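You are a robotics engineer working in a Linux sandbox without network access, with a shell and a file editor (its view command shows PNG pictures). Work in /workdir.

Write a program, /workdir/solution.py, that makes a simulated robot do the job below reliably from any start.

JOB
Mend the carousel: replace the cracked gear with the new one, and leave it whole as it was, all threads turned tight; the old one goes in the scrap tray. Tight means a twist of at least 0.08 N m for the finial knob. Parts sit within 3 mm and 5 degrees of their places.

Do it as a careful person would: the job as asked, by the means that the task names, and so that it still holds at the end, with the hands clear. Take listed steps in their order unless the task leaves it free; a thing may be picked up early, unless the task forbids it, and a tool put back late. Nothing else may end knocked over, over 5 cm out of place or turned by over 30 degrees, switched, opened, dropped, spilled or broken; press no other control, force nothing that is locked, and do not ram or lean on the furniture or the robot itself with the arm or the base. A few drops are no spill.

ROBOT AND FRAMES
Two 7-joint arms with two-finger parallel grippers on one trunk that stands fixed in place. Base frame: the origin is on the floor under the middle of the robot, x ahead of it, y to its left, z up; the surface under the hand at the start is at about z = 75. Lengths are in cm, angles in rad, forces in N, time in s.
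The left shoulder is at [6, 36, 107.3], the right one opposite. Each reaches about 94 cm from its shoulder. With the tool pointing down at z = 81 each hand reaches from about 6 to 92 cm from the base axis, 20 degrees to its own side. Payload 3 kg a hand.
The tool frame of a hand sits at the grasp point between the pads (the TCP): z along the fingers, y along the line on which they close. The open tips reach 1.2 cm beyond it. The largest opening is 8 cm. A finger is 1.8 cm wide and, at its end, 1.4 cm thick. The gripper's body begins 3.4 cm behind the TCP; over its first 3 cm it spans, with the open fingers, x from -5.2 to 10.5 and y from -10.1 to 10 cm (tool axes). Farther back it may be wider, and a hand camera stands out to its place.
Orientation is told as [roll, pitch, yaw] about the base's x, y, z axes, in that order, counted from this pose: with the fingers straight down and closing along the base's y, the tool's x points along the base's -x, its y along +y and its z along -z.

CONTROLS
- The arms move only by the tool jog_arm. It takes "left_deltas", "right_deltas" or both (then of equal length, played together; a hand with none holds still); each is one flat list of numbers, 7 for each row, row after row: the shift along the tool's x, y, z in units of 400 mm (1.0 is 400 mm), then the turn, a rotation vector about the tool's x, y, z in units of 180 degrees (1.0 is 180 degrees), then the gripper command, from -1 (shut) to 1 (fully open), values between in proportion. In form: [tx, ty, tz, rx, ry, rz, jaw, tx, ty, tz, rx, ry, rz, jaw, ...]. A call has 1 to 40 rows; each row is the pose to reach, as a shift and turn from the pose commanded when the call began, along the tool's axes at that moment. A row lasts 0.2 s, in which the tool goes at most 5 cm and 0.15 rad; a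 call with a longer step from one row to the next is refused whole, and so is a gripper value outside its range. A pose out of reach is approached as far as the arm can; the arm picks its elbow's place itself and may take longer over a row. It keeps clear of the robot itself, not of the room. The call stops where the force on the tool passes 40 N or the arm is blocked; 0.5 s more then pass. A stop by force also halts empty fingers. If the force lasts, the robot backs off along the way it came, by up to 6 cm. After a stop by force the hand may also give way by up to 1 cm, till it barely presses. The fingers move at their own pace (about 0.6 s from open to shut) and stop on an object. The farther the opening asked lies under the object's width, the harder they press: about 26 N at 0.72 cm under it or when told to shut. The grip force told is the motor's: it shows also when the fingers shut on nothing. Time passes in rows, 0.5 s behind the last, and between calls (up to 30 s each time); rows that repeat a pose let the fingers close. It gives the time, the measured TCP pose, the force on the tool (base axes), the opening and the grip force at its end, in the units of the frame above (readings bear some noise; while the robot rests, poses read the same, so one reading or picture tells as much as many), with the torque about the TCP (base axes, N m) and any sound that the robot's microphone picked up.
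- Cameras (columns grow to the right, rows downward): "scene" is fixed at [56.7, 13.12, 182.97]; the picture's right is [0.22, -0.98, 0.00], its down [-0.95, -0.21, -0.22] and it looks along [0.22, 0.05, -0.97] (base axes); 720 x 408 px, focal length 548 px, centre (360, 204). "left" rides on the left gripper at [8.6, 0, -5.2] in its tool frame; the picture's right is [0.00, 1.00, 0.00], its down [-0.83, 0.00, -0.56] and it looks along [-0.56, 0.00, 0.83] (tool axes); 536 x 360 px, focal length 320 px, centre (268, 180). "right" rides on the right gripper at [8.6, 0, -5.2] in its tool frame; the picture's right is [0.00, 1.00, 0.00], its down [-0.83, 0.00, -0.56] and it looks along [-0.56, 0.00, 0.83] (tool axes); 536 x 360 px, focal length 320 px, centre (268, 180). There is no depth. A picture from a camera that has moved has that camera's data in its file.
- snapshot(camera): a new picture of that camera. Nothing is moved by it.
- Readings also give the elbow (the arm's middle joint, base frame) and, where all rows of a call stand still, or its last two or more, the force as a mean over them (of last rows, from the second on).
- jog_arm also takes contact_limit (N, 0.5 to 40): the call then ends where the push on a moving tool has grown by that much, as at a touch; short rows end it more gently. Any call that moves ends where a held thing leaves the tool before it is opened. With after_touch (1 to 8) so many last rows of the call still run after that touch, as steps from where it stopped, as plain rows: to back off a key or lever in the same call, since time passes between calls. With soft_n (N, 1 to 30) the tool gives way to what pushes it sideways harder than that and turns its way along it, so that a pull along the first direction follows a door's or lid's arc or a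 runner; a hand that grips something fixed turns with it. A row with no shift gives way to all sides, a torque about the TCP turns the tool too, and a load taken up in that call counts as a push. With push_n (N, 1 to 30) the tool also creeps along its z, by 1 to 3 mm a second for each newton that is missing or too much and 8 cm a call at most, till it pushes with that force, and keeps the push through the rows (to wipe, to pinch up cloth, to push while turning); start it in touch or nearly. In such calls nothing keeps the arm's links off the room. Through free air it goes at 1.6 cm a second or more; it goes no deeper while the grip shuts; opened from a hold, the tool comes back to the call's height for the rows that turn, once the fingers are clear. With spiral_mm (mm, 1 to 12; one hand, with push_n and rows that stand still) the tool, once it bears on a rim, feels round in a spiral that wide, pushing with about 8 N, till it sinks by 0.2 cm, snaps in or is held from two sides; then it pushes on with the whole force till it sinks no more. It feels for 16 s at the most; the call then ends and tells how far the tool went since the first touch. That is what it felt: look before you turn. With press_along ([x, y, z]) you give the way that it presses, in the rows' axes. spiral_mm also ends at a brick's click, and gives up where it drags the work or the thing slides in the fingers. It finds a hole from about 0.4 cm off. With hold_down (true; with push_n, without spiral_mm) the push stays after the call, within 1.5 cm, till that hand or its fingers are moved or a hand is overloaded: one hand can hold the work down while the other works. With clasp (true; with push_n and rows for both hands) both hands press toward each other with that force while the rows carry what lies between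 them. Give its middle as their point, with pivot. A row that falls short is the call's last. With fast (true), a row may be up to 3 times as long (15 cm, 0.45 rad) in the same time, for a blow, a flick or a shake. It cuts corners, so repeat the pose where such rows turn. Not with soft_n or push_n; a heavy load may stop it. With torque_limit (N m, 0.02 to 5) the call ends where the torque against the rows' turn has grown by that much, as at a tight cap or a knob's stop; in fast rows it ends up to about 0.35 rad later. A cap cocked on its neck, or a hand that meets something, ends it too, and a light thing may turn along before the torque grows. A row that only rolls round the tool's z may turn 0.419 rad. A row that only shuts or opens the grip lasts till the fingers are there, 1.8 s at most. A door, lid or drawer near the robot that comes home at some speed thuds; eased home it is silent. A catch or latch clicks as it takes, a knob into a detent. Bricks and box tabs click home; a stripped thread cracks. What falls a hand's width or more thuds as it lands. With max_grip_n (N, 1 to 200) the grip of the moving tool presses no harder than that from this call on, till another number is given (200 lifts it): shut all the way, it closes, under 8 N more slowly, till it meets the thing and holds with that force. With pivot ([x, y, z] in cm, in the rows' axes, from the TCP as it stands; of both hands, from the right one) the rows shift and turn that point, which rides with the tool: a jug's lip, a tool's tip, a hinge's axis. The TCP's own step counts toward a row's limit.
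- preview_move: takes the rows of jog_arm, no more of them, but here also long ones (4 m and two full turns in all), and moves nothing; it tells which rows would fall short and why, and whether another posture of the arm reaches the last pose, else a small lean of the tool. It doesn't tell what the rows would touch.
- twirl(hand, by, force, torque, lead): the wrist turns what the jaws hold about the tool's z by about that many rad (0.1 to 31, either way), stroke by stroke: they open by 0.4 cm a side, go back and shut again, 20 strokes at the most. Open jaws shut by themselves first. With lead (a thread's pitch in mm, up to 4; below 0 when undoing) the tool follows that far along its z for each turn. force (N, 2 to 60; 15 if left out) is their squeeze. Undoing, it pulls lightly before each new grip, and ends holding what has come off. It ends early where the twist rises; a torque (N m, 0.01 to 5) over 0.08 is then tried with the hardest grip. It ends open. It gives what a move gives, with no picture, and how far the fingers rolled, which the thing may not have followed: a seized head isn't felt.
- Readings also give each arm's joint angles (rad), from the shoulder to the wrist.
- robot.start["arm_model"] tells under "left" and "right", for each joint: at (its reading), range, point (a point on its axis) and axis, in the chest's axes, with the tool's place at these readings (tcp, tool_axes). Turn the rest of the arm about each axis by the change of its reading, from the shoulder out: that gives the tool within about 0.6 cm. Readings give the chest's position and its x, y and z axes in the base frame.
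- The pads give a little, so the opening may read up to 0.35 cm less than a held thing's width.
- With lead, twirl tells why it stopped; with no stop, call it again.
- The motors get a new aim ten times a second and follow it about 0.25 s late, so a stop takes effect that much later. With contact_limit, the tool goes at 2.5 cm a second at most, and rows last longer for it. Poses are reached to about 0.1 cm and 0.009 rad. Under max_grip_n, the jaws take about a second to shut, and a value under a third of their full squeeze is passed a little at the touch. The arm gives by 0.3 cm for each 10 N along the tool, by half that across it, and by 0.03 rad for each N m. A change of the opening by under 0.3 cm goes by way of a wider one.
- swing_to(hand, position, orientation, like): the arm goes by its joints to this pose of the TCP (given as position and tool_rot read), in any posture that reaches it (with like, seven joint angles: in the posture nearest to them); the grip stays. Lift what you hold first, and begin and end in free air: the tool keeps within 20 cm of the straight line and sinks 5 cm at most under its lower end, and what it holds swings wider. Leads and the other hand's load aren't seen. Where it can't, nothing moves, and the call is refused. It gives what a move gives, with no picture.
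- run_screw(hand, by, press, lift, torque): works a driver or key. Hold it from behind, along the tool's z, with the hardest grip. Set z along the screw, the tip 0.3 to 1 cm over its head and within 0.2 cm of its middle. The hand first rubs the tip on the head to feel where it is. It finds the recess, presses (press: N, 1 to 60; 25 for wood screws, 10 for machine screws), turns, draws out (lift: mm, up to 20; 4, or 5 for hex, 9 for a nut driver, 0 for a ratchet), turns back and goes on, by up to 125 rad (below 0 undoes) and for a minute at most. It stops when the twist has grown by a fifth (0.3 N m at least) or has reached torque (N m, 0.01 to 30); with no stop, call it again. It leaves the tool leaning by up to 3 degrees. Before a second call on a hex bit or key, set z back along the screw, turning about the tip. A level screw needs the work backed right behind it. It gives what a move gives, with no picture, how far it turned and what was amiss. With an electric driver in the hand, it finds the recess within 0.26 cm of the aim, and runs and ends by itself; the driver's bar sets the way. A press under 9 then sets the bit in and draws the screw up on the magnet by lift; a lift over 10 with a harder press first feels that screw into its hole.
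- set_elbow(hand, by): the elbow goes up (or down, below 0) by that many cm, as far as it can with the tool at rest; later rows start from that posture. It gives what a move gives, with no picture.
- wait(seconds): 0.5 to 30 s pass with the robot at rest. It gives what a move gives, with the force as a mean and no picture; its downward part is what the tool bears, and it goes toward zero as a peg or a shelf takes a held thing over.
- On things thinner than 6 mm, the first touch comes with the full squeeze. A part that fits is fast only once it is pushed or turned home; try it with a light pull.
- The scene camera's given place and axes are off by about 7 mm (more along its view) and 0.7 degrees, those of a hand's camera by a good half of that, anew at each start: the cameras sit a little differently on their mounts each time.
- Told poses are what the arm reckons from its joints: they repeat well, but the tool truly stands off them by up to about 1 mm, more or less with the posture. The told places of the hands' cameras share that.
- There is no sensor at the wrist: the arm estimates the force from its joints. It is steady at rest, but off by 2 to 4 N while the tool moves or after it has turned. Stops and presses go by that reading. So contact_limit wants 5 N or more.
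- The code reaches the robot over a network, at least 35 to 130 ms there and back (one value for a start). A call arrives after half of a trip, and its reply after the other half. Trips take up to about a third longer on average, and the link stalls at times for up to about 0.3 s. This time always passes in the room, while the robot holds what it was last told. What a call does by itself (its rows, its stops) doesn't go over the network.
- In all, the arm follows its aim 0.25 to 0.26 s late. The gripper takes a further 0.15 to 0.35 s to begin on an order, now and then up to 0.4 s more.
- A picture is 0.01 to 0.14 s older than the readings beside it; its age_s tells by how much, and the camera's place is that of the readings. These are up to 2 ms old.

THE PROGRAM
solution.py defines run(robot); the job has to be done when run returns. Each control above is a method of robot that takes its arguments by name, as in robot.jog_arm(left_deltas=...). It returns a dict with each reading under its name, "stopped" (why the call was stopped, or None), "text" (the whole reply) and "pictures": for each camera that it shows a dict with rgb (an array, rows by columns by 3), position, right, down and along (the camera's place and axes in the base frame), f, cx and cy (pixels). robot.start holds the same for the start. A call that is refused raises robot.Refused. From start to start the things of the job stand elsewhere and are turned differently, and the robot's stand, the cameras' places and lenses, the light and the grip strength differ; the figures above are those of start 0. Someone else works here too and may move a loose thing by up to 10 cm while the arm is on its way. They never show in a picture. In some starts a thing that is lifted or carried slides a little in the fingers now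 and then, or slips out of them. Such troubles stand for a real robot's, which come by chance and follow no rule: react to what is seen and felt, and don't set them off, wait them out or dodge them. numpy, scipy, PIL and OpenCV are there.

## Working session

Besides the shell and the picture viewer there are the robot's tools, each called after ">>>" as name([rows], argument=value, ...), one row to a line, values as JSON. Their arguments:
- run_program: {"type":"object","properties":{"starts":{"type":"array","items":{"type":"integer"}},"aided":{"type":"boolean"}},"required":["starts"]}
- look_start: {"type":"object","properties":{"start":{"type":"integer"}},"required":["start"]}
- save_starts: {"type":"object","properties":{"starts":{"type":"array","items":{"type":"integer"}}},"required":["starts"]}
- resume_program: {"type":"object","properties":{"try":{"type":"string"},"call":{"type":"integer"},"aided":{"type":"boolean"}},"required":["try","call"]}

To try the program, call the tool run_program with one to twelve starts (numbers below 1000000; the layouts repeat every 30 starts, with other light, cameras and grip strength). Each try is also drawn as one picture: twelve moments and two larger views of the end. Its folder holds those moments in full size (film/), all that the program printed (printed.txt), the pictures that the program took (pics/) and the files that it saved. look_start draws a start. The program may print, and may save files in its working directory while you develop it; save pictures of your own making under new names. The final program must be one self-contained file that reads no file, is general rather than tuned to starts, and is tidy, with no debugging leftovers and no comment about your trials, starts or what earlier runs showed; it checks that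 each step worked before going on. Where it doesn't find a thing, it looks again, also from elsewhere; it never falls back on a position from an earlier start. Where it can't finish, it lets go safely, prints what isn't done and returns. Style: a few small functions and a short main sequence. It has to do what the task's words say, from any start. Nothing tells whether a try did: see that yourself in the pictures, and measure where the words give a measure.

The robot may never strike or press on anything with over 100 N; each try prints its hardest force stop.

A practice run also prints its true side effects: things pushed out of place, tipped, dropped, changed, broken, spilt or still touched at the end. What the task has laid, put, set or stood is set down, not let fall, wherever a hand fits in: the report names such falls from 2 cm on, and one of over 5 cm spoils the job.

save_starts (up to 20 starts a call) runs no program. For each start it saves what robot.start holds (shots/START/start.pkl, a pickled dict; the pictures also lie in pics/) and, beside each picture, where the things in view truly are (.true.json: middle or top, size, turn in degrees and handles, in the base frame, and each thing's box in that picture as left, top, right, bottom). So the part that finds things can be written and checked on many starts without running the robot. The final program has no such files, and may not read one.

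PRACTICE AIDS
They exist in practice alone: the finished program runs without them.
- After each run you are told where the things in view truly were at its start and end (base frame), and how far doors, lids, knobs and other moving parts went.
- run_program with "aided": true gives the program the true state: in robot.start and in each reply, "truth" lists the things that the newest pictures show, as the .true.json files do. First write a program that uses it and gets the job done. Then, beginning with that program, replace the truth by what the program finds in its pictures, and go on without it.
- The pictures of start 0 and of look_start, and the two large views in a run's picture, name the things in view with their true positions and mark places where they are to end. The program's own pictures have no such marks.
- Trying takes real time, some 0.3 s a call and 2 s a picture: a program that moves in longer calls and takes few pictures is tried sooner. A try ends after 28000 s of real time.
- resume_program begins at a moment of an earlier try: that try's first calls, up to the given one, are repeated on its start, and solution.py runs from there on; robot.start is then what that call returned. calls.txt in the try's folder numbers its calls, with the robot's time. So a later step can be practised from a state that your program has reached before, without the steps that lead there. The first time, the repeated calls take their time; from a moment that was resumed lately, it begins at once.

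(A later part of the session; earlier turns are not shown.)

View /workdir/pics/a.png

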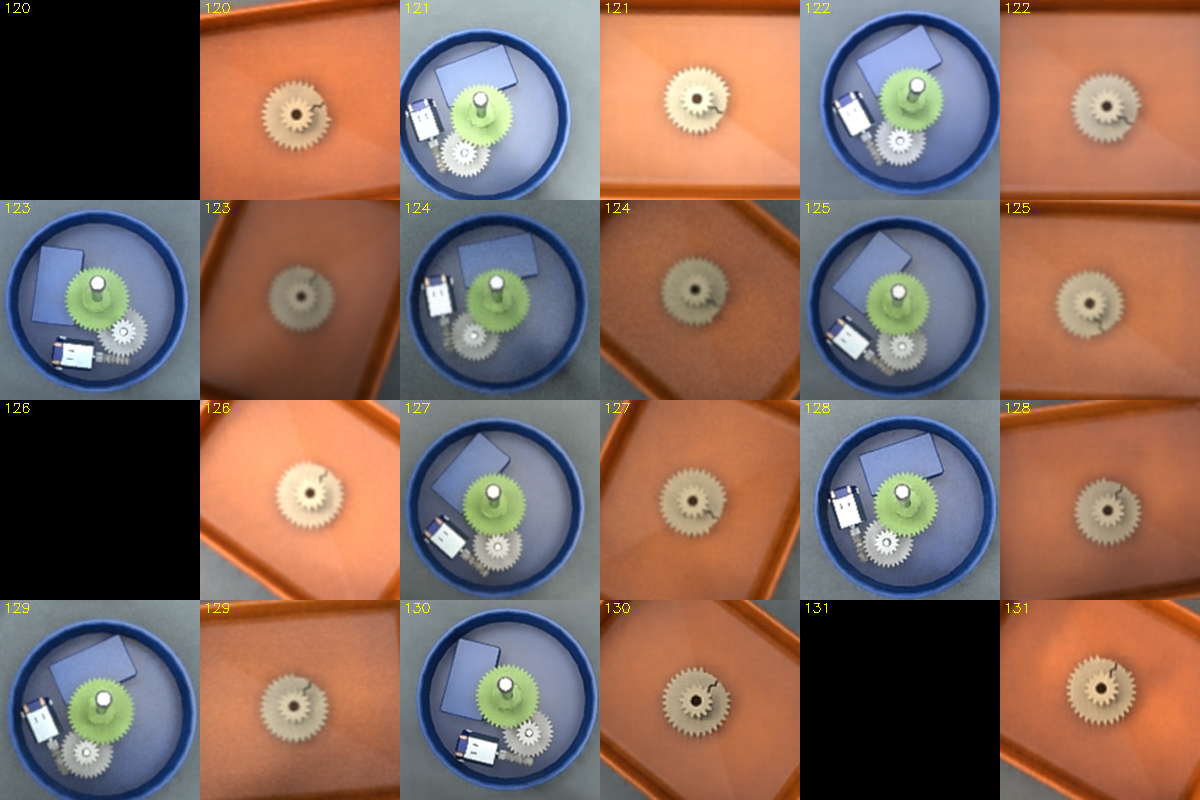

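>>> run_program(starts=[132,133,134,135,137,138,139,141,143,144,147,148])

```text
start 132: the program ran to its end; ended at 130 s after 103 calls; force stops 0; side effects: none; picture: runs/048_start132/film.png
truly, at the start (base frame, cm): carousel base middle [80.9, 28.7, 82.2], turned -67.0 degrees; base lid middle [80.9, 28.7, 78.6], turned -67.0 degrees; car platform middle [80.9, 28.7, 82.8], turned -67.0 degrees; striped canopy middle [80.9, 28.7, 86.5], turned -67.0 degrees; new gear middle [69.9, 15.9, 75.9], turned 174.0 degrees; finial knob middle [80.9, 28.7, 89.8], turned -67.0 degrees; scrap tray top [79.2, -5.8, 75.4], turned -64.0 degrees
truly, at the end (base frame, cm): carousel base middle [80.9, 28.7, 82.2], turned -67.0 degrees; base lid middle [80.9, 28.7, 78.6], turned -67.0 degrees; car platform middle [80.9, 28.7, 82.8], turned -67.0 degrees; striped canopy middle [80.9, 28.7, 86.5], turned -67.0 degrees; new gear middle [69.9, 15.9, 75.9], turned 174.0 degrees; scrap tray top [79.2, -5.8, 75.4], turned -64.0 degrees
Stopped because the new gear cannot be found. Not done: finding the things, taking the carousel apart, scrapping the cracked gear, rebuilding the carousel with the new gear, tightening the finial, standing the carousel as it was.

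start 133: the program ran to its end; ended at 891 s after 458 calls; force stops 0; side effects: none; picture: runs/048_start133/film.png
truly, at the start (base frame, cm): carousel base middle [80.9, 10.0, 82.2], turned -101.0 degrees; base lid middle [80.9, 10.0, 78.6], turned -101.0 degrees; car platform middle [80.9, 10.0, 82.8], turned -101.0 degrees; striped canopy middle [80.9, 10.0, 86.5], turned -101.0 degrees; new gear middle [84.0, 23.1, 75.9], turned 90.0 degrees; finial knob middle [80.9, 10.0, 89.8], turned -101.0 degrees; scrap tray top [83.6, -13.1, 75.4], turned -98.0 degrees; scrap tray middle [83.6, -13.1, 76.5], turned -98.0 degrees
truly, at the end (base frame, cm): carousel base middle [80.9, 9.9, 82.2], turned -103.0 degrees; base lid middle [81.0, 9.9, 78.6], turned -102.0 degrees; car platform middle [81.0, 9.9, 82.8], turned -101.0 degrees; striped canopy middle [81.0, 9.9, 86.5], turned -101.0 degrees; finial knob middle [80.9, 9.9, 89.8], turned -173.0 degrees; cracked gear middle [83.9, -13.0, 76.3], turned -116.0 degrees
The carousel is mended.

start 134: the program ran to its end; ended at 898 s after 461 calls; force stops 0; side effects: none; picture: runs/048_start134/film.png
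truly, at the start (base frame, cm): carousel base middle [74.8, 20.9, 82.2], turned -48.0 degrees; base lid middle [74.8, 20.9, 78.6], turned -48.0 degrees; car platform middle [74.8, 20.9, 82.8], turned -48.0 degrees; striped canopy middle [74.8, 20.9, 86.5], turned -48.0 degrees; new gear middle [87.8, 18.8, 75.9], turned -109.0 degrees; finial knob middle [74.8, 20.9, 89.8], turned -48.0 degrees; scrap tray top [74.4, -6.0, 75.4], turned -87.0 degrees; scrap tray middle [74.4, -6.0, 76.5], turned -87.0 degrees
truly, at the end (base frame, cm): carousel base middle [74.9, 21.0, 82.2], turned -49.0 degrees; base lid middle [74.9, 21.0, 78.6], turned -49.0 degrees; car platform middle [74.9, 21.0, 82.8], turned -42.0 degrees; striped canopy middle [74.9, 21.0, 86.5], turned -48.0 degrees; finial knob middle [74.9, 21.0, 89.8], turned -116.0 degrees; cracked gear middle [74.5, -6.0, 76.3], turned -77.0 degrees; scrap tray top [74.4, -6.0, 75.4], turned -87.0 degrees
Trying again: the fingers are empty.
The carousel is mended.

start 135: the program ran to its end; ended at 812 s after 429 calls; force stops 0; side effects: none; picture: runs/048_start135/film.png
truly, at the start (base frame, cm): carousel base middle [77.6, 28.7, 82.2], turned -20.0 degrees; base lid middle [77.6, 28.7, 78.6], turned -20.0 degrees; car platform middle [77.6, 28.7, 82.8], turned -20.0 degrees; striped canopy middle [77.6, 28.7, 86.5], turned -20.0 degrees; new gear middle [78.2, 46.5, 75.9], turned -143.0 degrees; finial knob middle [77.6, 28.7, 89.8], turned -20.0 degrees; scrap tray top [83.8, 5.5, 75.4], turned -100.0 degrees
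truly, at the end (base frame, cm): carousel base middle [77.5, 28.7, 82.2], turned -20.0 degrees; base lid middle [77.5, 28.7, 78.6], turned -20.0 degrees; car platform middle [77.6, 28.7, 82.8], turned -18.0 degrees; striped canopy middle [77.5, 28.7, 86.5], turned -19.0 degrees; finial knob middle [77.5, 28.7, 89.8], turned -87.0 degrees; cracked gear middle [84.1, 5.6, 76.3], turned -64.0 degrees; scrap tray top [83.8, 5.5, 75.4], turned -100.0 degrees
The carousel is mended.

start 137: the program ran to its end; ended at 835 s after 429 calls; force stops 0; side effects: none; picture: runs/048_start137/film.png
truly, at the start (base frame, cm): carousel base middle [73.7, 7.8, 82.2], turned -111.0 degrees; base lid middle [73.7, 7.8, 78.6], turned -111.0 degrees; car platform middle [73.7, 7.8, 82.8], turned -111.0 degrees; striped canopy middle [73.7, 7.8, 86.5], turned -111.0 degrees; new gear middle [80.8, 20.0, 75.9], turned -8.0 degrees; finial knob middle [73.7, 7.8, 89.8], turned -111.0 degrees; scrap tray top [76.0, -9.8, 75.4], turned -62.0 degrees; scrap tray middle [76.0, -9.8, 76.5], turned -62.0 degrees
truly, at the end (base frame, cm): carousel base middle [73.6, 7.8, 82.2], turned -111.0 degrees; base lid middle [73.7, 7.8, 78.6], turned -115.0 degrees; car platform middle [73.7, 7.8, 82.8], turned -112.0 degrees; striped canopy middle [73.7, 7.8, 86.5], turned -110.0 degrees; finial knob middle [73.6, 7.8, 89.8], turned 176.0 degrees; cracked gear middle [75.9, -10.1, 76.3], turned -168.0 degrees; scrap tray top [76.0, -9.8, 75.4], turned -62.0 degrees
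The carousel is mended.

start 138: the program ran to its end; ended at 919 s after 464 calls; force stops 0; side effects: none; picture: runs/048_start138/film.png
truly, at the start (base frame, cm): carousel base middle [70.1, 17.9, 82.2], turned -54.0 degrees; base lid middle [70.1, 17.9, 78.6], turned -54.0 degrees; car platform middle [70.1, 17.9, 82.8], turned -54.0 degrees; striped canopy middle [70.1, 17.9, 86.5], turned -54.0 degrees; new gear middle [83.1, 12.9, 75.9], turned -124.0 degrees; finial knob middle [70.1, 17.9, 89.8], turned -54.0 degrees; scrap tray top [78.3, -11.4, 75.4], turned -101.0 degrees; scrap tray middle [78.3, -11.4, 76.5], turned -101.0 degrees
truly, at the end (base frame, cm): carousel base middle [70.0, 17.9, 82.2], turned -57.0 degrees; base lid middle [70.1, 17.9, 78.6], turned -56.0 degrees; car platform middle [70.0, 17.9, 82.8], turned -57.0 degrees; striped canopy middle [70.0, 17.9, 86.5], turned -57.0 degrees; finial knob middle [70.0, 17.9, 89.8], turned -135.0 degrees; cracked gear middle [78.1, -11.4, 76.3], turned -109.0 degrees; scrap tray top [78.3, -11.4, 75.4], turned -101.0 degrees
Trying again: the finial has moved.
The carousel is mended.

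start 139: the program ran to its end; ended at 901 s after 464 calls; force stops 0; side effects: none; picture: runs/048_start139/film.png
truly, at the start (base frame, cm): carousel base middle [79.5, 7.9, 82.2], turned -109.0 degrees; base lid middle [79.5, 7.9, 78.6], turned -109.0 degrees; car platform middle [79.5, 7.9, 82.8], turned -109.0 degrees; striped canopy middle [79.5, 7.9, 86.5], turned -109.0 degrees; new gear middle [87.0, -7.7, 75.9], turned -175.0 degrees; finial knob middle [79.5, 7.9, 89.8], turned -109.0 degrees; scrap tray top [70.7, -13.5, 75.4], turned -78.0 degrees; scrap tray middle [70.7, -13.5, 76.5], turned -78.0 degrees
truly, at the end (base frame, cm): carousel base middle [79.4, 7.9, 82.2], turned -110.0 degrees; base lid middle [79.4, 8.0, 78.6], turned -110.0 degrees; car platform middle [79.4, 8.0, 82.8], turned -108.0 degrees; striped canopy middle [79.4, 8.0, 86.5], turned -112.0 degrees; finial knob middle [79.4, 7.9, 89.8], turned -178.0 degrees; cracked gear middle [70.4, -13.5, 76.3], turned -173.0 degrees; scrap tray top [70.7, -13.5, 75.4], turned -78.0 degrees
The carousel is mended.

start 141: the program ran to its end; ended at 826 s after 427 calls; force stops 0; side effects: none; picture: runs/048_start141/film.png
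truly, at the start (base frame, cm): carousel base middle [74.2, 14.7, 82.2], turned -81.0 degrees; base lid middle [74.2, 14.7, 78.6], turned -81.0 degrees; car platform middle [74.2, 14.7, 82.8], turned -81.0 degrees; striped canopy middle [74.2, 14.7, 86.5], turned -81.0 degrees; new gear middle [68.9, 25.3, 75.9], turned 167.0 degrees; finial knob middle [74.2, 14.7, 89.8], turned -81.0 degrees; scrap tray top [70.6, -9.0, 75.4], turned 79.0 degrees; scrap tray middle [70.6, -9.0, 76.5], turned 79.0 degrees
truly, at the end (base frame, cm): carousel base middle [74.3, 14.6, 82.2], turned -83.0 degrees; base lid middle [74.3, 14.6, 78.6], turned -82.0 degrees; car platform middle [74.3, 14.6, 82.8], turned -81.0 degrees; striped canopy middle [74.3, 14.6, 86.5], turned -81.0 degrees; finial knob middle [74.3, 14.6, 89.8], turned -152.0 degrees; cracked gear middle [70.5, -9.0, 76.3], turned -78.0 degrees; scrap tray top [70.6, -9.0, 75.4], turned 79.0 degrees
The carousel is mended.

start 143: the program ran to its end; ended at 877 s after 451 calls; force stops 0; side effects: none; picture: runs/048_start143/film.png
truly, at the start (base frame, cm): carousel base middle [80.1, 19.9, 82.2], turned 180.0 degrees; base lid middle [80.1, 19.9, 78.6], turned 180.0 degrees; car platform middle [80.1, 19.9, 82.8], turned 180.0 degrees; striped canopy middle [80.1, 19.9, 86.5], turned 180.0 degrees; new gear middle [81.1, 35.3, 75.9], turned 111.0 degrees; finial knob middle [80.1, 19.9, 89.8], turned 180.0 degrees; scrap tray top [73.3, -9.3, 75.4], turned -53.0 degrees; scrap tray middle [73.3, -9.3, 76.5], turned -53.0 degrees
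truly, at the end (base frame, cm): carousel base middle [80.0, 20.0, 82.2], turned 176.0 degrees; base lid middle [80.0, 19.9, 78.6], turned 176.0 degrees; car platform middle [80.0, 19.9, 82.8], turned 176.0 degrees; striped canopy middle [80.0, 19.9, 86.5], turned 175.0 degrees; finial knob middle [80.0, 20.0, 89.8], turned 97.0 degrees; cracked gear middle [73.3, -9.6, 76.3], turned -172.0 degrees; scrap tray top [73.3, -9.3, 75.4], turned -53.0 degrees
The carousel is mended.

start 144: the program ran to its end; ended at 1019 s after 534 calls; force stops 0; side effects: none; picture: runs/048_start144/film.png
truly, at the start (base frame, cm): carousel base middle [81.0, 11.3, 82.2], turned -129.0 degrees; base lid middle [81.0, 11.3, 78.6], turned -129.0 degrees; car platform middle [81.0, 11.3, 82.8], turned -129.0 degrees; striped canopy middle [81.0, 11.3, 86.5], turned -129.0 degrees; new gear middle [71.0, 29.4, 75.9], turned 144.0 degrees; finial knob middle [81.0, 11.3, 89.8], turned -129.0 degrees; scrap tray top [78.0, -20.3, 75.4], turned -76.0 degrees; scrap tray middle [78.0, -20.3, 76.5], turned -76.0 degrees
truly, at the end (base frame, cm): striped canopy middle [81.0, 11.2, 86.5], turned -129.0 degrees; finial knob middle [80.9, 11.2, 89.8], turned 155.0 degrees; cracked gear middle [78.4, -20.5, 76.3], turned -102.0 degrees; scrap tray top [78.0, -20.3, 75.4], turned -76.0 degrees
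Trying again: the fingers are empty.
The carousel is mended.

start 147: the program ran to its end; ended at 897 s after 448 calls; force stops 0; side effects: none; picture: runs/048_start147/film.png
truly, at the start (base frame, cm): carousel base middle [67.9, 26.0, 82.2], turned -43.0 degrees; base lid middle [67.9, 26.0, 78.6], turned -43.0 degrees; car platform middle [67.9, 26.0, 82.8], turned -43.0 degrees; striped canopy middle [67.9, 26.0, 86.5], turned -43.0 degrees; new gear middle [85.7, 18.2, 75.9], turned -50.0 degrees; finial knob middle [67.9, 26.0, 89.8], turned -43.0 degrees; scrap tray top [78.3, -1.9, 75.4], turned -79.0 degrees; scrap tray middle [78.3, -1.9, 76.5], turned -79.0 degrees
truly, at the end (base frame, cm): carousel base middle [67.9, 25.9, 82.2], turned -42.0 degrees; base lid middle [67.9, 25.9, 78.6], turned -43.0 degrees; car platform middle [67.8, 25.9, 82.8], turned -44.0 degrees; striped canopy middle [67.8, 25.9, 86.5], turned -48.0 degrees; finial knob middle [67.9, 25.9, 89.8], turned -116.0 degrees; cracked gear middle [78.0, -2.1, 76.3], turned -73.0 degrees; scrap tray top [78.3, -1.9, 75.4], turned -79.0 degrees
The carousel is mended.

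start 148: the program ran to its end; ended at 870 s after 444 calls; force stops 0; side effects: none; picture: runs/048_start148/film.png
truly, at the start (base frame, cm): carousel base middle [71.7, 12.5, 82.2], turned -88.0 degrees; base lid middle [71.7, 12.5, 78.6], turned -88.0 degrees; car platform middle [71.7, 12.5, 82.8], turned -88.0 degrees; striped canopy middle [71.7, 12.5, 86.5], turned -88.0 degrees; new gear middle [89.2, 16.7, 75.9], turned 179.0 degrees; finial knob middle [71.7, 12.5, 89.8], turned -88.0 degrees; scrap tray top [73.2, -14.1, 75.4], turned -73.0 degrees; scrap tray middle [73.2, -14.1, 76.5], turned -73.0 degrees
truly, at the end (base frame, cm): carousel base middle [71.7, 12.5, 82.2], turned -89.0 degrees; base lid middle [71.7, 12.4, 78.6], turned -91.0 degrees; car platform middle [71.7, 12.4, 82.8], turned -90.0 degrees; striped canopy middle [71.7, 12.4, 86.5], turned -91.0 degrees; finial knob middle [71.7, 12.5, 89.8], turned -163.0 degrees; cracked gear middle [72.9, -14.5, 76.3], turned -79.0 degrees; scrap tray top [73.2, -14.1, 75.4], turned -73.0 degrees
The carousel is mended.
```

```bash
cd /workdir && cmp core.py solution.py && ls runs | tail -15 && ls runs/048_start132 runs/048_start132/pics | head -80 && cat runs/048_start132/printed.txt
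```

```text
047_start129
047_start130
047_start131
048_start132
048_start133
048_start134
048_start135
048_start137
048_start138
048_start139
048_start141
048_start143
048_start144
048_start147
048_start148
runs/048_start132:
calls.txt
film
film.png
pics
printed.txt
solution.py

runs/048_start132/pics:
000_left.json
000_left.png
000_right.json
000_right.png
000_scene.json
000_scene.png
006_left.json
006_left.png
010_left.json
010_left.png
013_left.json
013_left.png
017_left.json
017_left.png
020_left.json
020_left.png
024_left.json
024_left.png
027_left.json
027_left.png
031_left.json
031_left.png
037_left.json
037_left.png
040_left.json
040_left.png
044_left.json
044_left.png
048_left.json
048_left.png
051_left.json
051_left.png
055_left.json
055_left.png
058_left.json
058_left.png
062_left.json
062_left.png
065_left.json
065_left.png
069_left.json
069_left.png
072_left.json
072_left.png
076_left.json
076_left.png
079_left.json
079_left.png
083_left.json
083_left.png
086_left.json
086_left.png
090_left.json
090_left.png
093_left.json
093_left.png
097_left.json
097_left.png
100_left.json
100_left.png
104_left.json
104_left.png
107_left.json
107_left.png
111_left.json
111_left.png
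114_left.json
114_left.png
118_left.json
118_left.png
121_left.json
Stopped because the new gear cannot be found. Not done: finding the things, taking the carousel apart, scrapping the cracked gear, rebuilding the carousel with the new gear, tightening the finial, standing the carousel as it was.
```

```bash
cd /workdir && sed -n 1,420p core.py
```

```text
"""Mend the carousel: take it apart, swap the cracked gear for the new one and rebuild it.

Lengths are in cm and angles in rad. A hand's attitude is a lean (of the fingers, out of the
vertical) and a heading (the way they lean; the hand's camera is on that side).
"""
from contextlib import ExitStack, suppress
from dataclasses import dataclass, replace

import cv2
import numpy as np
from scipy import ndimage
from scipy.spatial.transform import Rotation

UP = np.array([0.0, 0.0, 1.0])
TABLE = 75.0
AXLE_TOP, PIN_TOP, TRAY_FLOOR = 14.3, 2.7, 0.4  # above the table
PIN_OFFSET = 2.7  # from the axle
FINGERTIP = 1.49  # how far a leaning finger reaches below the TCP
LOOK_Z, CARRY_Z, SURVEY_Z = 93.5, 95.5, 108.0  # heights of the TCP
STATIONS = [(72, 38), (72, 2), (60, 2), (60, 38)]  # views that cover the table between them
FLAT, STEEP = np.radians(42), np.radians(30)  # leans that keep the gripper's body off the axle
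BACKWARD = np.radians(-25)  # the lean at which the hand's camera just clears the table
MIDDLE_TURN = np.radians(135)  # the middle of the wrist's range
MEETING = np.array([55.0, 0.0, 122.0])  # where one hand passes a part to the other
PITCH = 0.1
STROKE = 5.2  # how far the wrist rolls between two grips of the finial
THREAD = 7  # the length of its thread, in strokes
TRIES = 16
CELL = 0.5
GRID = np.stack(np.meshgrid(np.arange(45, 110, CELL), np.arange(-45, 80, CELL), indexing="ij"), -1)

# Weights of R, G and B under which a thing stands out.
RED, YELLOW, GREEN, BLUE = (1, -1, 0), (0.5, 0.5, -1), (0, 1, -1), (-1, 0, 1)
BEIGE, GOLD, LIGHT = (0, 1, -0.7), (1, 0, -0.6), (0.5, 0.5, 0)

# Least and most brightness, redness and yellowness against the table, and the share of the thing in that colour.
COLOURS = {
    "base": ((-9, -9, -9), (9, 0.2, -0.25), 0.9),
    "cracked gear": ((0, 0.08, 0.25), (9, 0.6, 0.75), 0.65),
    "new gear": ((0.3, -0.3, -0.3), (9, 0.3, 0.25), 0.65),
    "green gear": ((-9, -9, 0.5), (9, -0.08, 9), 0.85),
    "lid": ((-0.3, -0.05, 0.6), (9, 0.7, 9), 0.95),
    "platform": ((0.3, -0.3, -0.3), (9, 0.35, 0.3), 0.8),
    "canopy": ((-9, 1.5, -9), (9, 9, 0.6), 0.45),
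    "finial": ((-9, 0.25, 0.5), (9, 0.9, 9), 0.8),
    "tray": ((-9, 0.75, 0.55), (9, 9, 9), 0.7),
}


class Trouble(Exception):
    """The job cannot go on."""


class Mishap(Trouble):
    """A part was missed, lost or not seated; the step can be tried again."""


# ---------------------------------------------------------------- geometry

def ahead(heading):
    return np.array([np.cos(heading), np.sin(heading), 0.0 * heading]).T


def apart(a, b):
    """Distance as seen from above."""
    return np.linalg.norm(np.asarray(a)[..., :2] - np.asarray(b)[..., :2], axis=-1)


def wrap(angle, period=2 * np.pi):
    return (angle + period / 2) % period - period / 2


def tool_frame(lean, heading):
    return Rotation.from_euler("xyz", [np.pi, -lean, heading])


def rotation(pose):
    """The turn of a pose (position, yaw, tilt)."""
    return Rotation.from_rotvec([*pose[4:6], 0]) * Rotation.from_rotvec(pose[3] * UP)


def ring(radius, height, wall=0.0, hole=False, angles=None):
    """Outline samples (point, tangent, height of the wall below) with the part to their left."""
    if angles is None:
        angles = np.linspace(0, 2 * np.pi, 32 if hole else 96, endpoint=False)
    tangents = ahead(angles + (-1 if hole else 1) * np.pi / 2)
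    return np.c_[radius * ahead(angles) + height * UP, tangents, np.full(len(angles), wall)]


def stripes():
    """Outline samples of the canopy's six red stripes."""
    samples = []
    for start in np.arange(6) * np.pi / 3:
        for angle, way in ((start, 1), (start + np.pi / 6, -1)):
            slope = ahead(angle) - 0.357 * UP
            samples += [[*(3.263 * UP + r * slope), *(way * slope), 0] for r in np.linspace(2, 5.8, 8)]
        samples += list(ring(6.2, 1.05, 1.05, angles=start + np.linspace(0.07, 0.45, 7)))
    return np.array(samples)


def block(x, half_width, back):
    """Points that fill a box in the tool frame."""
    spans = x, (-half_width, half_width), (-back[1], -back[0])
    axes = [np.linspace(low, high, int((high - low) / 0.7) + 2) for low, high in spans]
    return np.stack(np.meshgrid(*axes), -1).reshape(-1, 3)


GRIPPER = np.vstack([
    block((-0.9, 0.9), 2.8, (-1.2, 1.0)), block((-0.9, 0.9), 4.0, (1.0, 3.4)),  # fingers
    block((-2.1, 2.1), 10.1, (3.4, 6.0)), block((-3.1, 3.1), 10.1, (6.0, 11.0)),  # body
    block((-5.2, -3.0), 1.7, (5.0, 9.0)), block((-4.4, 4.4), 4.4, (12.0, 22.0)),  # plug, wrist
    block((3.0, 8.5), 0.5, (8.0, 10.2)), block((7.6, 11.5), 1.3, (5.6, 9.1)),  # camera
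])


@dataclass(eq=False)
class Part:
    name: str
    shade: tuple
    outline: np.ndarray
    solids: list  # upright cylinders (radius, height) that enclose it, the widest first
    seat: float = 0.0  # height of its underside above the table in the whole carousel
    hold: float = 0.0  # height of the grasp above its underside
    width: float = 0.0  # opening of the jaws on it
    lean: float = FLAT
    entry: float = AXLE_TOP  # height of its underside when its hole meets what it goes over
    position: np.ndarray = None  # middle of its underside
    yaw: float = 0.0  # direction of the canopy's stripes or the base's pin
    tilt: tuple = (0.0, 0.0)  # as a level rotation vector
    turned: float = 0.0  # by how much the hands have turned it
    heading: float = None  # of the hand that set it down
    fallen: bool = False  # it is not known to stand on the table or on its seat
    axis: np.ndarray = None  # of a fallen part, from its underside to its top

    @property
    def radius(self):
        return self.solids[0][0]

    def grasp_point(self, position, attitude):
        lean, heading = attitude
        return position + self.hold * UP - 0.25 * lean * ahead(heading)


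# ---------------------------------------------------------------- vision

class View:
    """A picture of a hand's camera in linear light, with the fingers blanked out."""

    def __init__(self, picture, hand):
        self.origin = np.asarray(picture["position"])
        self.axes = np.array([picture["right"], picture["down"], picture["along"]])
        self.focal, self.centre = picture["f"], np.array([picture["cx"], picture["cy"]]) - 0.5
        self.mount = hand.mount
        self.light = (picture["rgb"].astype(np.float32) / 255) ** 2.2
        for side in (-1, 1):
            finger = [[x, side * (hand.gap / 2 + y), z] for x in (-1, 1)
                      for y, z in ((0, 1.3), (1.6, 1.3), (2.8, -2.5), (0, -2.5))]
            self.cover(self.light, hand.position + hand.frame.apply(finger), np.nan)
        self.brightness = self.light.max(2)

    def cover(self, image, corners, value):
        """Paint over a convex body."""
        cv2.fillConvexPoly(image, cv2.convexHull(np.int32(self.project(corners))), [value] * 3)

    def from_above(self, image, height):
        """An image's values at the cells of GRID at a height; NaN out of sight."""
        return sample(image, self.project(np.dstack([GRID, np.full(GRID.shape[:2], height)])))

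    def project(self, points, change=0.0):
        """Pixels of points. The mount is the camera's shift and turn from its told place."""
        mount = self.mount + change
        local = (points - self.origin) @ self.axes.T + mount[:3]
        local = local + np.cross(mount[3:], local)
        return self.centre + self.focal * local[..., :2] / local[..., 2:].clip(0.5)

    def trace(self, outline, pose):
        """Pixels and outward normals of an outline. A wall that faces the camera shows its foot."""
        turn = rotation(pose)
        points, tangents, axis = turn.apply(outline[:, :3]) + pose[:3], turn.apply(outline[:, 3:6]), turn.apply(UP)
        facing = (np.cross(tangents, axis) * (self.origin - points)).sum(1) > 0
        points -= np.outer(facing * outline[:, 6], axis)
        pixels = self.project(points, pose[6:])
        along = self.project(points + 0.01 * tangents, pose[6:]) - pixels
        return pixels, along[:, ::-1] * [-1, 1] / np.linalg.norm(along, axis=1, keepdims=True)


def sample(image, pixels):
    return ndimage.map_coordinates(image, [pixels[..., 1], pixels[..., 0]], order=1, cval=np.nan)


def find_edges(view, part, pose, spread, reach):
    """For each visible outline sample: how it moves with each unknown, and how far off an edge is."""
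    pixels, normals = view.trace(part.outline, pose)
    moved = [view.trace(part.outline, pose + 1e-5 * step)[0] if step.any() else pixels for step in np.diag(spread)]
    slopes = list(((moved - pixels) * normals).sum(2) * 1e5)
    reach = min(reach, int(np.ptp(pixels[:, 0]) / 4.5) + 1)
    steps = np.arange(-reach - 2, reach + 2.1, 0.25)
    profiles = sample(view.light @ np.float32(part.shade), pixels[:, None] + steps[:, None] * normals[:, None])
    fall = -ndimage.gaussian_filter(profiles, (1, 4), order=(0, 1), truncate=2)[:, 8:-8]
    visible, fall = np.isfinite(fall[:, 4 * reach]), np.nan_to_num(fall)
    offsets = steps[8 + fall.argmax(1)]
    found = (fall.max(1) > 0.005 * sample(view.brightness, pixels)) & (abs(offsets) < reach)
    return np.transpose(slopes + [np.where(found, offsets, 1e3)])[visible]


def fit(part, views, shift=(1, 1, 0), tilt=0.0, mount=(0, 0)):
    """Fit a part's outline to the views. The arguments tell how far each unknown may be off.

    Returns its pose (position, yaw, two tilts), the change of the camera's mount and the share
    of the visible outline that lies on edges.
    """
    start = np.r_[part.position, part.yaw, part.tilt, np.zeros(6)]
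    spread = np.r_[shift, 0.2, tilt, tilt, np.repeat(mount, 3)]
    unknown = np.zeros(12)
    for reach in (14, 9, 6, 4, 3):
        edges = np.vstack([find_edges(view, part, start + spread * unknown, spread, reach) for view in views])
        slopes, offsets, step = edges[:, :-1], edges[:, -1], np.zeros(12)
        for _ in range(5):
            weighted = slopes.T / (1 + ((offsets - slopes @ step) * 3 / reach) ** 2) ** 2
            step = np.linalg.solve(weighted @ slopes + np.eye(12), weighted @ offsets - unknown)
        unknown += step
    pose = start + spread * unknown
    return pose[:6], pose[6:], (abs(offsets - slopes @ step) < 2.5).sum() / max(len(offsets), 30)


def grooves(top, views):
    """The direction towards the finial's dome if its parallel grooves show on top, else None."""
    patch = np.stack(np.mgrid[-1:1:41j, -1:1:41j, :1], -1)[:, :, 0]
    tones = np.log([sample(view.brightness, view.project(top + patch)) + 0.02 for view in views])
    slopes = np.nan_to_num(np.gradient(tones, axis=1) + 1j * np.gradient(tones, axis=2)) * (apart(patch, UP) < 0.8)
    grain = (slopes ** 2).sum()
    if abs(grain) <= 0.3 * (abs(slopes) ** 2).sum():
        return None
    axis = ahead(np.angle(-grain) / 2)
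    return axis if ((slopes ** 2 / grain).real * (patch @ axis)).sum() < 0 else -axis


def posture(part, views):
    """How a fallen part lies near its position: the share of its outline on edges, its position and its axis."""
    floor, height = part.position[2], part.solids[-1][1]
    radius, _, wall = part.outline[0, :3]
    hole = ring(0.27, 0, hole=True)
    faces = [(part, UP, 0.1), (part, UP, 0.4)]  # the look from above, the part's axis in it, a tilt to begin with
    if "gear" in part.name:
        faces += [(replace(part, outline=np.vstack([ring(radius, 0, wall), hole])), -UP, tilt) for tilt in (0.1, 1.0)]
    elif part.name == "finial":
        faces = [(part, UP, 0), (replace(part, shade=GOLD, outline=np.vstack([ring(radius, 0)[::3], hole])), -UP, 0)]
    pose, _, share = fit(part, views)
    found = [(share + 0.1, pose[:3], UP)]
    highest, random = max(height + 1.5, 0.75 * part.radius), np.random.default_rng(0)
    for face, axis, tilt in faces:
        for count in range(24):
            pose = np.r_[part.position, part.yaw + count * np.pi / 3, tilt * ahead(count * np.pi / 12)[:2]]
            pose[:2] += random.normal(0, 0.17 * part.radius, 2) - 0.4 * height * rotation(pose).apply(axis)[:2]
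            pose[2] += random.uniform(axis[2] < 0, highest - 1.5)
            trial = replace(face, position=pose[:3], yaw=pose[3], tilt=pose[4:])
            pose, _, share = fit(trial, views, (1, 1, 1), tilt=0.3 * (tilt > 0))
            if -0.4 < pose[2] - floor < highest:
                found.append((share, pose[:3], rotation(pose).apply(axis)))
    share, position, axis = max(found, key=lambda result: result[0])
    along = grooves(np.r_[position[:2], floor + height], views) if part.name == "finial" else None
    if along is not None:
        return share, np.r_[position[:2], floor + radius] - height / 2 * along, along
    return share, position, axis


def spot(part, view, others=()):
    """How well each cell of GRID matches a part's colour and size, from 0 to 1."""
    red, green, blue = np.log(view.light / np.nanmedian(view.light, (0, 1)) + 0.05).transpose(2, 0, 1)
    tone, (low, high, cover) = np.dstack([green, red - green, green - blue]), COLOURS[part.name]
    glare = (green > 0.5) & (part.fallen and part.name == "finial")  # its underside mirrors the lamps
    alike = np.float32(np.all((tone > low) & (tone < high), 2) | glare)
    for other in others:
        for radius, height in other.solids:
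            rim = other.position + ring(radius + 0.3, 0)[:, :3]
            view.cover(alike, np.vstack([rim, rim + height * UP]), 0)
    alike = view.from_above(ndimage.uniform_filter(alike, 3), part.position[2] + part.outline[0, 2])
    distance = np.hypot(*np.mgrid[-20:21, -20:21]) * CELL - part.radius
    disc, around = distance < 0, abs(distance - 0.8) < 0.5
    return cv2.filter2D(np.nan_to_num(alike), -1, disc / disc.sum() - around / around.sum()) / cover


def stripe_yaw(canopy, view):
    angles = np.linspace(0, 2 * np.pi, 180, endpoint=False)
    red = sample(view.light @ np.float32(RED), view.project(canopy.position + 1.7 * UP + 4.5 * ahead(angles)))
    return np.angle(np.nansum(red * np.exp(6j * angles))) / 6 - np.pi / 12


def pin_yaw(base, view):
    """Direction from the axle to the bright top of the small gear's pin."""
    angles = np.linspace(0, 2 * np.pi, 360, endpoint=False)
    light = sample(view.light[..., 0], view.project(base.position + PIN_TOP * UP + PIN_OFFSET * ahead(angles)))
    return np.angle(np.nansum((2 * light - np.nanmax(light) - np.nanmedian(light)).clip(0) * np.exp(1j * angles)))


def table_map(view, height):
    """For each cell of GRID: 1 in the view's largest smooth, bright area, 0 outside, NaN if unseen."""
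    tone = ndimage.gaussian_filter(np.log(view.light + 0.01), (1.5, 1.5, 0))
    slope = np.hypot(*np.gradient(tone, axis=(0, 1))).max(2)
    smooth = slope < 0.02 + 2.5 * np.nanmedian(slope)
    bright = tone[..., 1] > np.percentile(tone[..., 1][smooth], 70) - 0.7
    areas, _ = ndimage.label(ndimage.binary_erosion(smooth & bright, border_value=1))
    table = np.where(np.isnan(slope), np.nan, areas == np.bincount(areas[areas > 0]).argmax())
    return view.from_above(table, height).round()


# ---------------------------------------------------------------- moving a hand

class Hand:
    """One arm. position and frame are as measured; aim is the pose it is taken to be told."""

    def __init__(self, robot, side):
        self.robot, self.side = robot, side
        self.sign = 1 if side == "left" else -1
        self.shoulder = np.array([6, 36 * self.sign, 107.3])
        self.mount = np.zeros(6)
        self.opening = 8.0
        self.read(robot.start)

    def read(self, reply):
        """Take over a reply's readings; returns why the call ended early, if it did."""
        self.position = np.array(reply[f"{self.side}_position"], float)
        self.frame = Rotation.from_euler("xyz", reply[f"{self.side}_tool_rot"]) * tool_frame(0, np.pi)
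        self.gap = reply[f"{self.side}_finger_gap"]
        self.aim = self.position, self.frame
        if self.opening == 0 and self.gap < 0.8:
            self.opening = 2.5
            raise Mishap("the fingers are empty")
        return reply["stopped"] or ("out of reach" if "out of reach" in reply["text"] else "")

    @property
    def attitude(self):
        x, y, z = self.aim[1].as_matrix().T
        turn = self.turn(self.position, np.arctan2(y[0], -y[1]))
        return np.arctan2(x[2], -z[2]), self.heading(self.position, turn)

    def heading(self, position, turn=0.0):
        """The heading of a hand that is turned to its own side from the line of the arm."""
        return np.arctan2(position[1] - self.shoulder[1], position[0] - self.shoulder[0]) + self.sign * turn

    def turn(self, position, heading):
        """The turn, counted within the wrist's range, that gives a heading."""
        return MIDDLE_TURN + wrap(self.sign * (heading - self.heading(position)) - MIDDLE_TURN)

    def slack(self, position, attitude):
        """By how much the arm could stretch farther at a pose."""
        fingers = tool_frame(*attitude).apply(UP)
        arm = position - 20.7 * fingers - self.shoulder
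        return 71.9 - np.hypot(arm @ fingers, np.linalg.norm(np.cross(arm, fingers)) - 8.8)

    def within_reach(self, position, attitude, margin):
        """A position, drawn in towards the shoulder if the arm would have less slack than the margin."""
        return position - max(0, margin - self.slack(position, attitude)) * ahead(self.heading(position))

    def body(self, position, attitude):
        """Balls (centres, radii) round the gripper, and round the wrist however the elbow stands."""
        frame = tool_frame(*attitude)
        root = position - 20.7 * frame.apply(UP)
        inward = (self.shoulder - root) / np.linalg.norm(self.shoulder - root)
        x, y, _ = frame.inv().apply(inward)
        wrists = root + 8.8 * frame.apply(ahead(np.arctan2(y, x) + self.sign * np.linspace(0, 1, 5)))
        centres = np.vstack([position + frame.apply(GRIPPER), wrists, wrists + 8 * inward])
        return centres, np.r_[np.zeros(len(GRIPPER)), np.full(10, 6.5)]

    def jog(self, rows, **options):
        """Play rows of (shift, turn) in the tool's axes."""
        rows = np.c_[np.array(rows) / np.repeat([40, np.pi], 3), np.full(len(rows), self.opening / 4 - 1)]
        return self.read(self.robot.jog_arm(**{f"{self.side}_deltas": rows.ravel().tolist()}, **options))

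    def move(self, position, attitude=None, step=4.0, margin=-np.inf, **options):
        """Go as straight as a margin of reach allows; returns why it ended early, if it did."""
        if attitude is not None:
            self.wanted = attitude
        start, end = np.r_[self.aim[0], self.attitude], np.r_[position, self.wanted]
        count = int(max(np.linalg.norm((end - start)[:3]) / step, np.linalg.norm((end - start)[3:]) / 0.13)) + 2
        poses = np.linspace(start, end, count)
        for pose in poses[1:-1]:
            pose[:3] = self.within_reach(pose[:3], pose[3:], margin)
        for leg in np.array_split(poses, count // 23 + 1):
            origin, back = self.aim[0], self.aim[1].inv()
            rows = [np.r_[back.apply(pose[:3] - origin), (back * tool_frame(*pose[3:])).as_rotvec()] for pose in leg]
            while np.linalg.norm(rows[0][3:]) > 0.14:
                rows.insert(0, rows[0] * 0.6)
            stopped = self.jog(rows, **options)
            if stopped:
                return stopped
            frames = Rotation.concatenate([tool_frame(*leg[-1, 3:]), self.frame])
            self.aim = 0.7 * leg[-1, :3] + 0.3 * self.position, frames.mean([0.7, 0.3])
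        return ""

    def settle(self, position):
        """Creep up to a position, and close in on it as far as the arm can."""
        for _ in range(4):
            self.move(position, step=0.2)
            if apart(self.position, position) < 0.035:
                break

    def level(self, height, **options):
        return self.move(np.r_[self.aim[0][:2], height], **options)

    def press(self, position, step=0.1):
        """Sink to a position until something is touched."""
        stopped = self.move(position, step=step, contact_limit=5)
        if stopped:
            self.aim = np.r_[position[:2], self.position[2]], tool_frame(*self.wanted)
        return stopped

    def touch(self, position):
        """Sink onto something that should stop the hand at a position; returns how much higher it does."""
        if self.position[2] > position[2] + 2:
            self.press(position + UP, step=0.45)
        for _ in range(3):
            if not self.press(position - 0.5 * UP) or self.position[2] < position[2] + 0.15:
                break
        return self.position[2] - position[2]

    def unfold(self):
        """Swing to a pose high over the table, in the posture that leaves the joints most room."""
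        self.wanted = FLAT, 0.0
        self.read(self.robot.swing_to(hand=self.side, position=[70, 34 * self.sign, SURVEY_Z],
```

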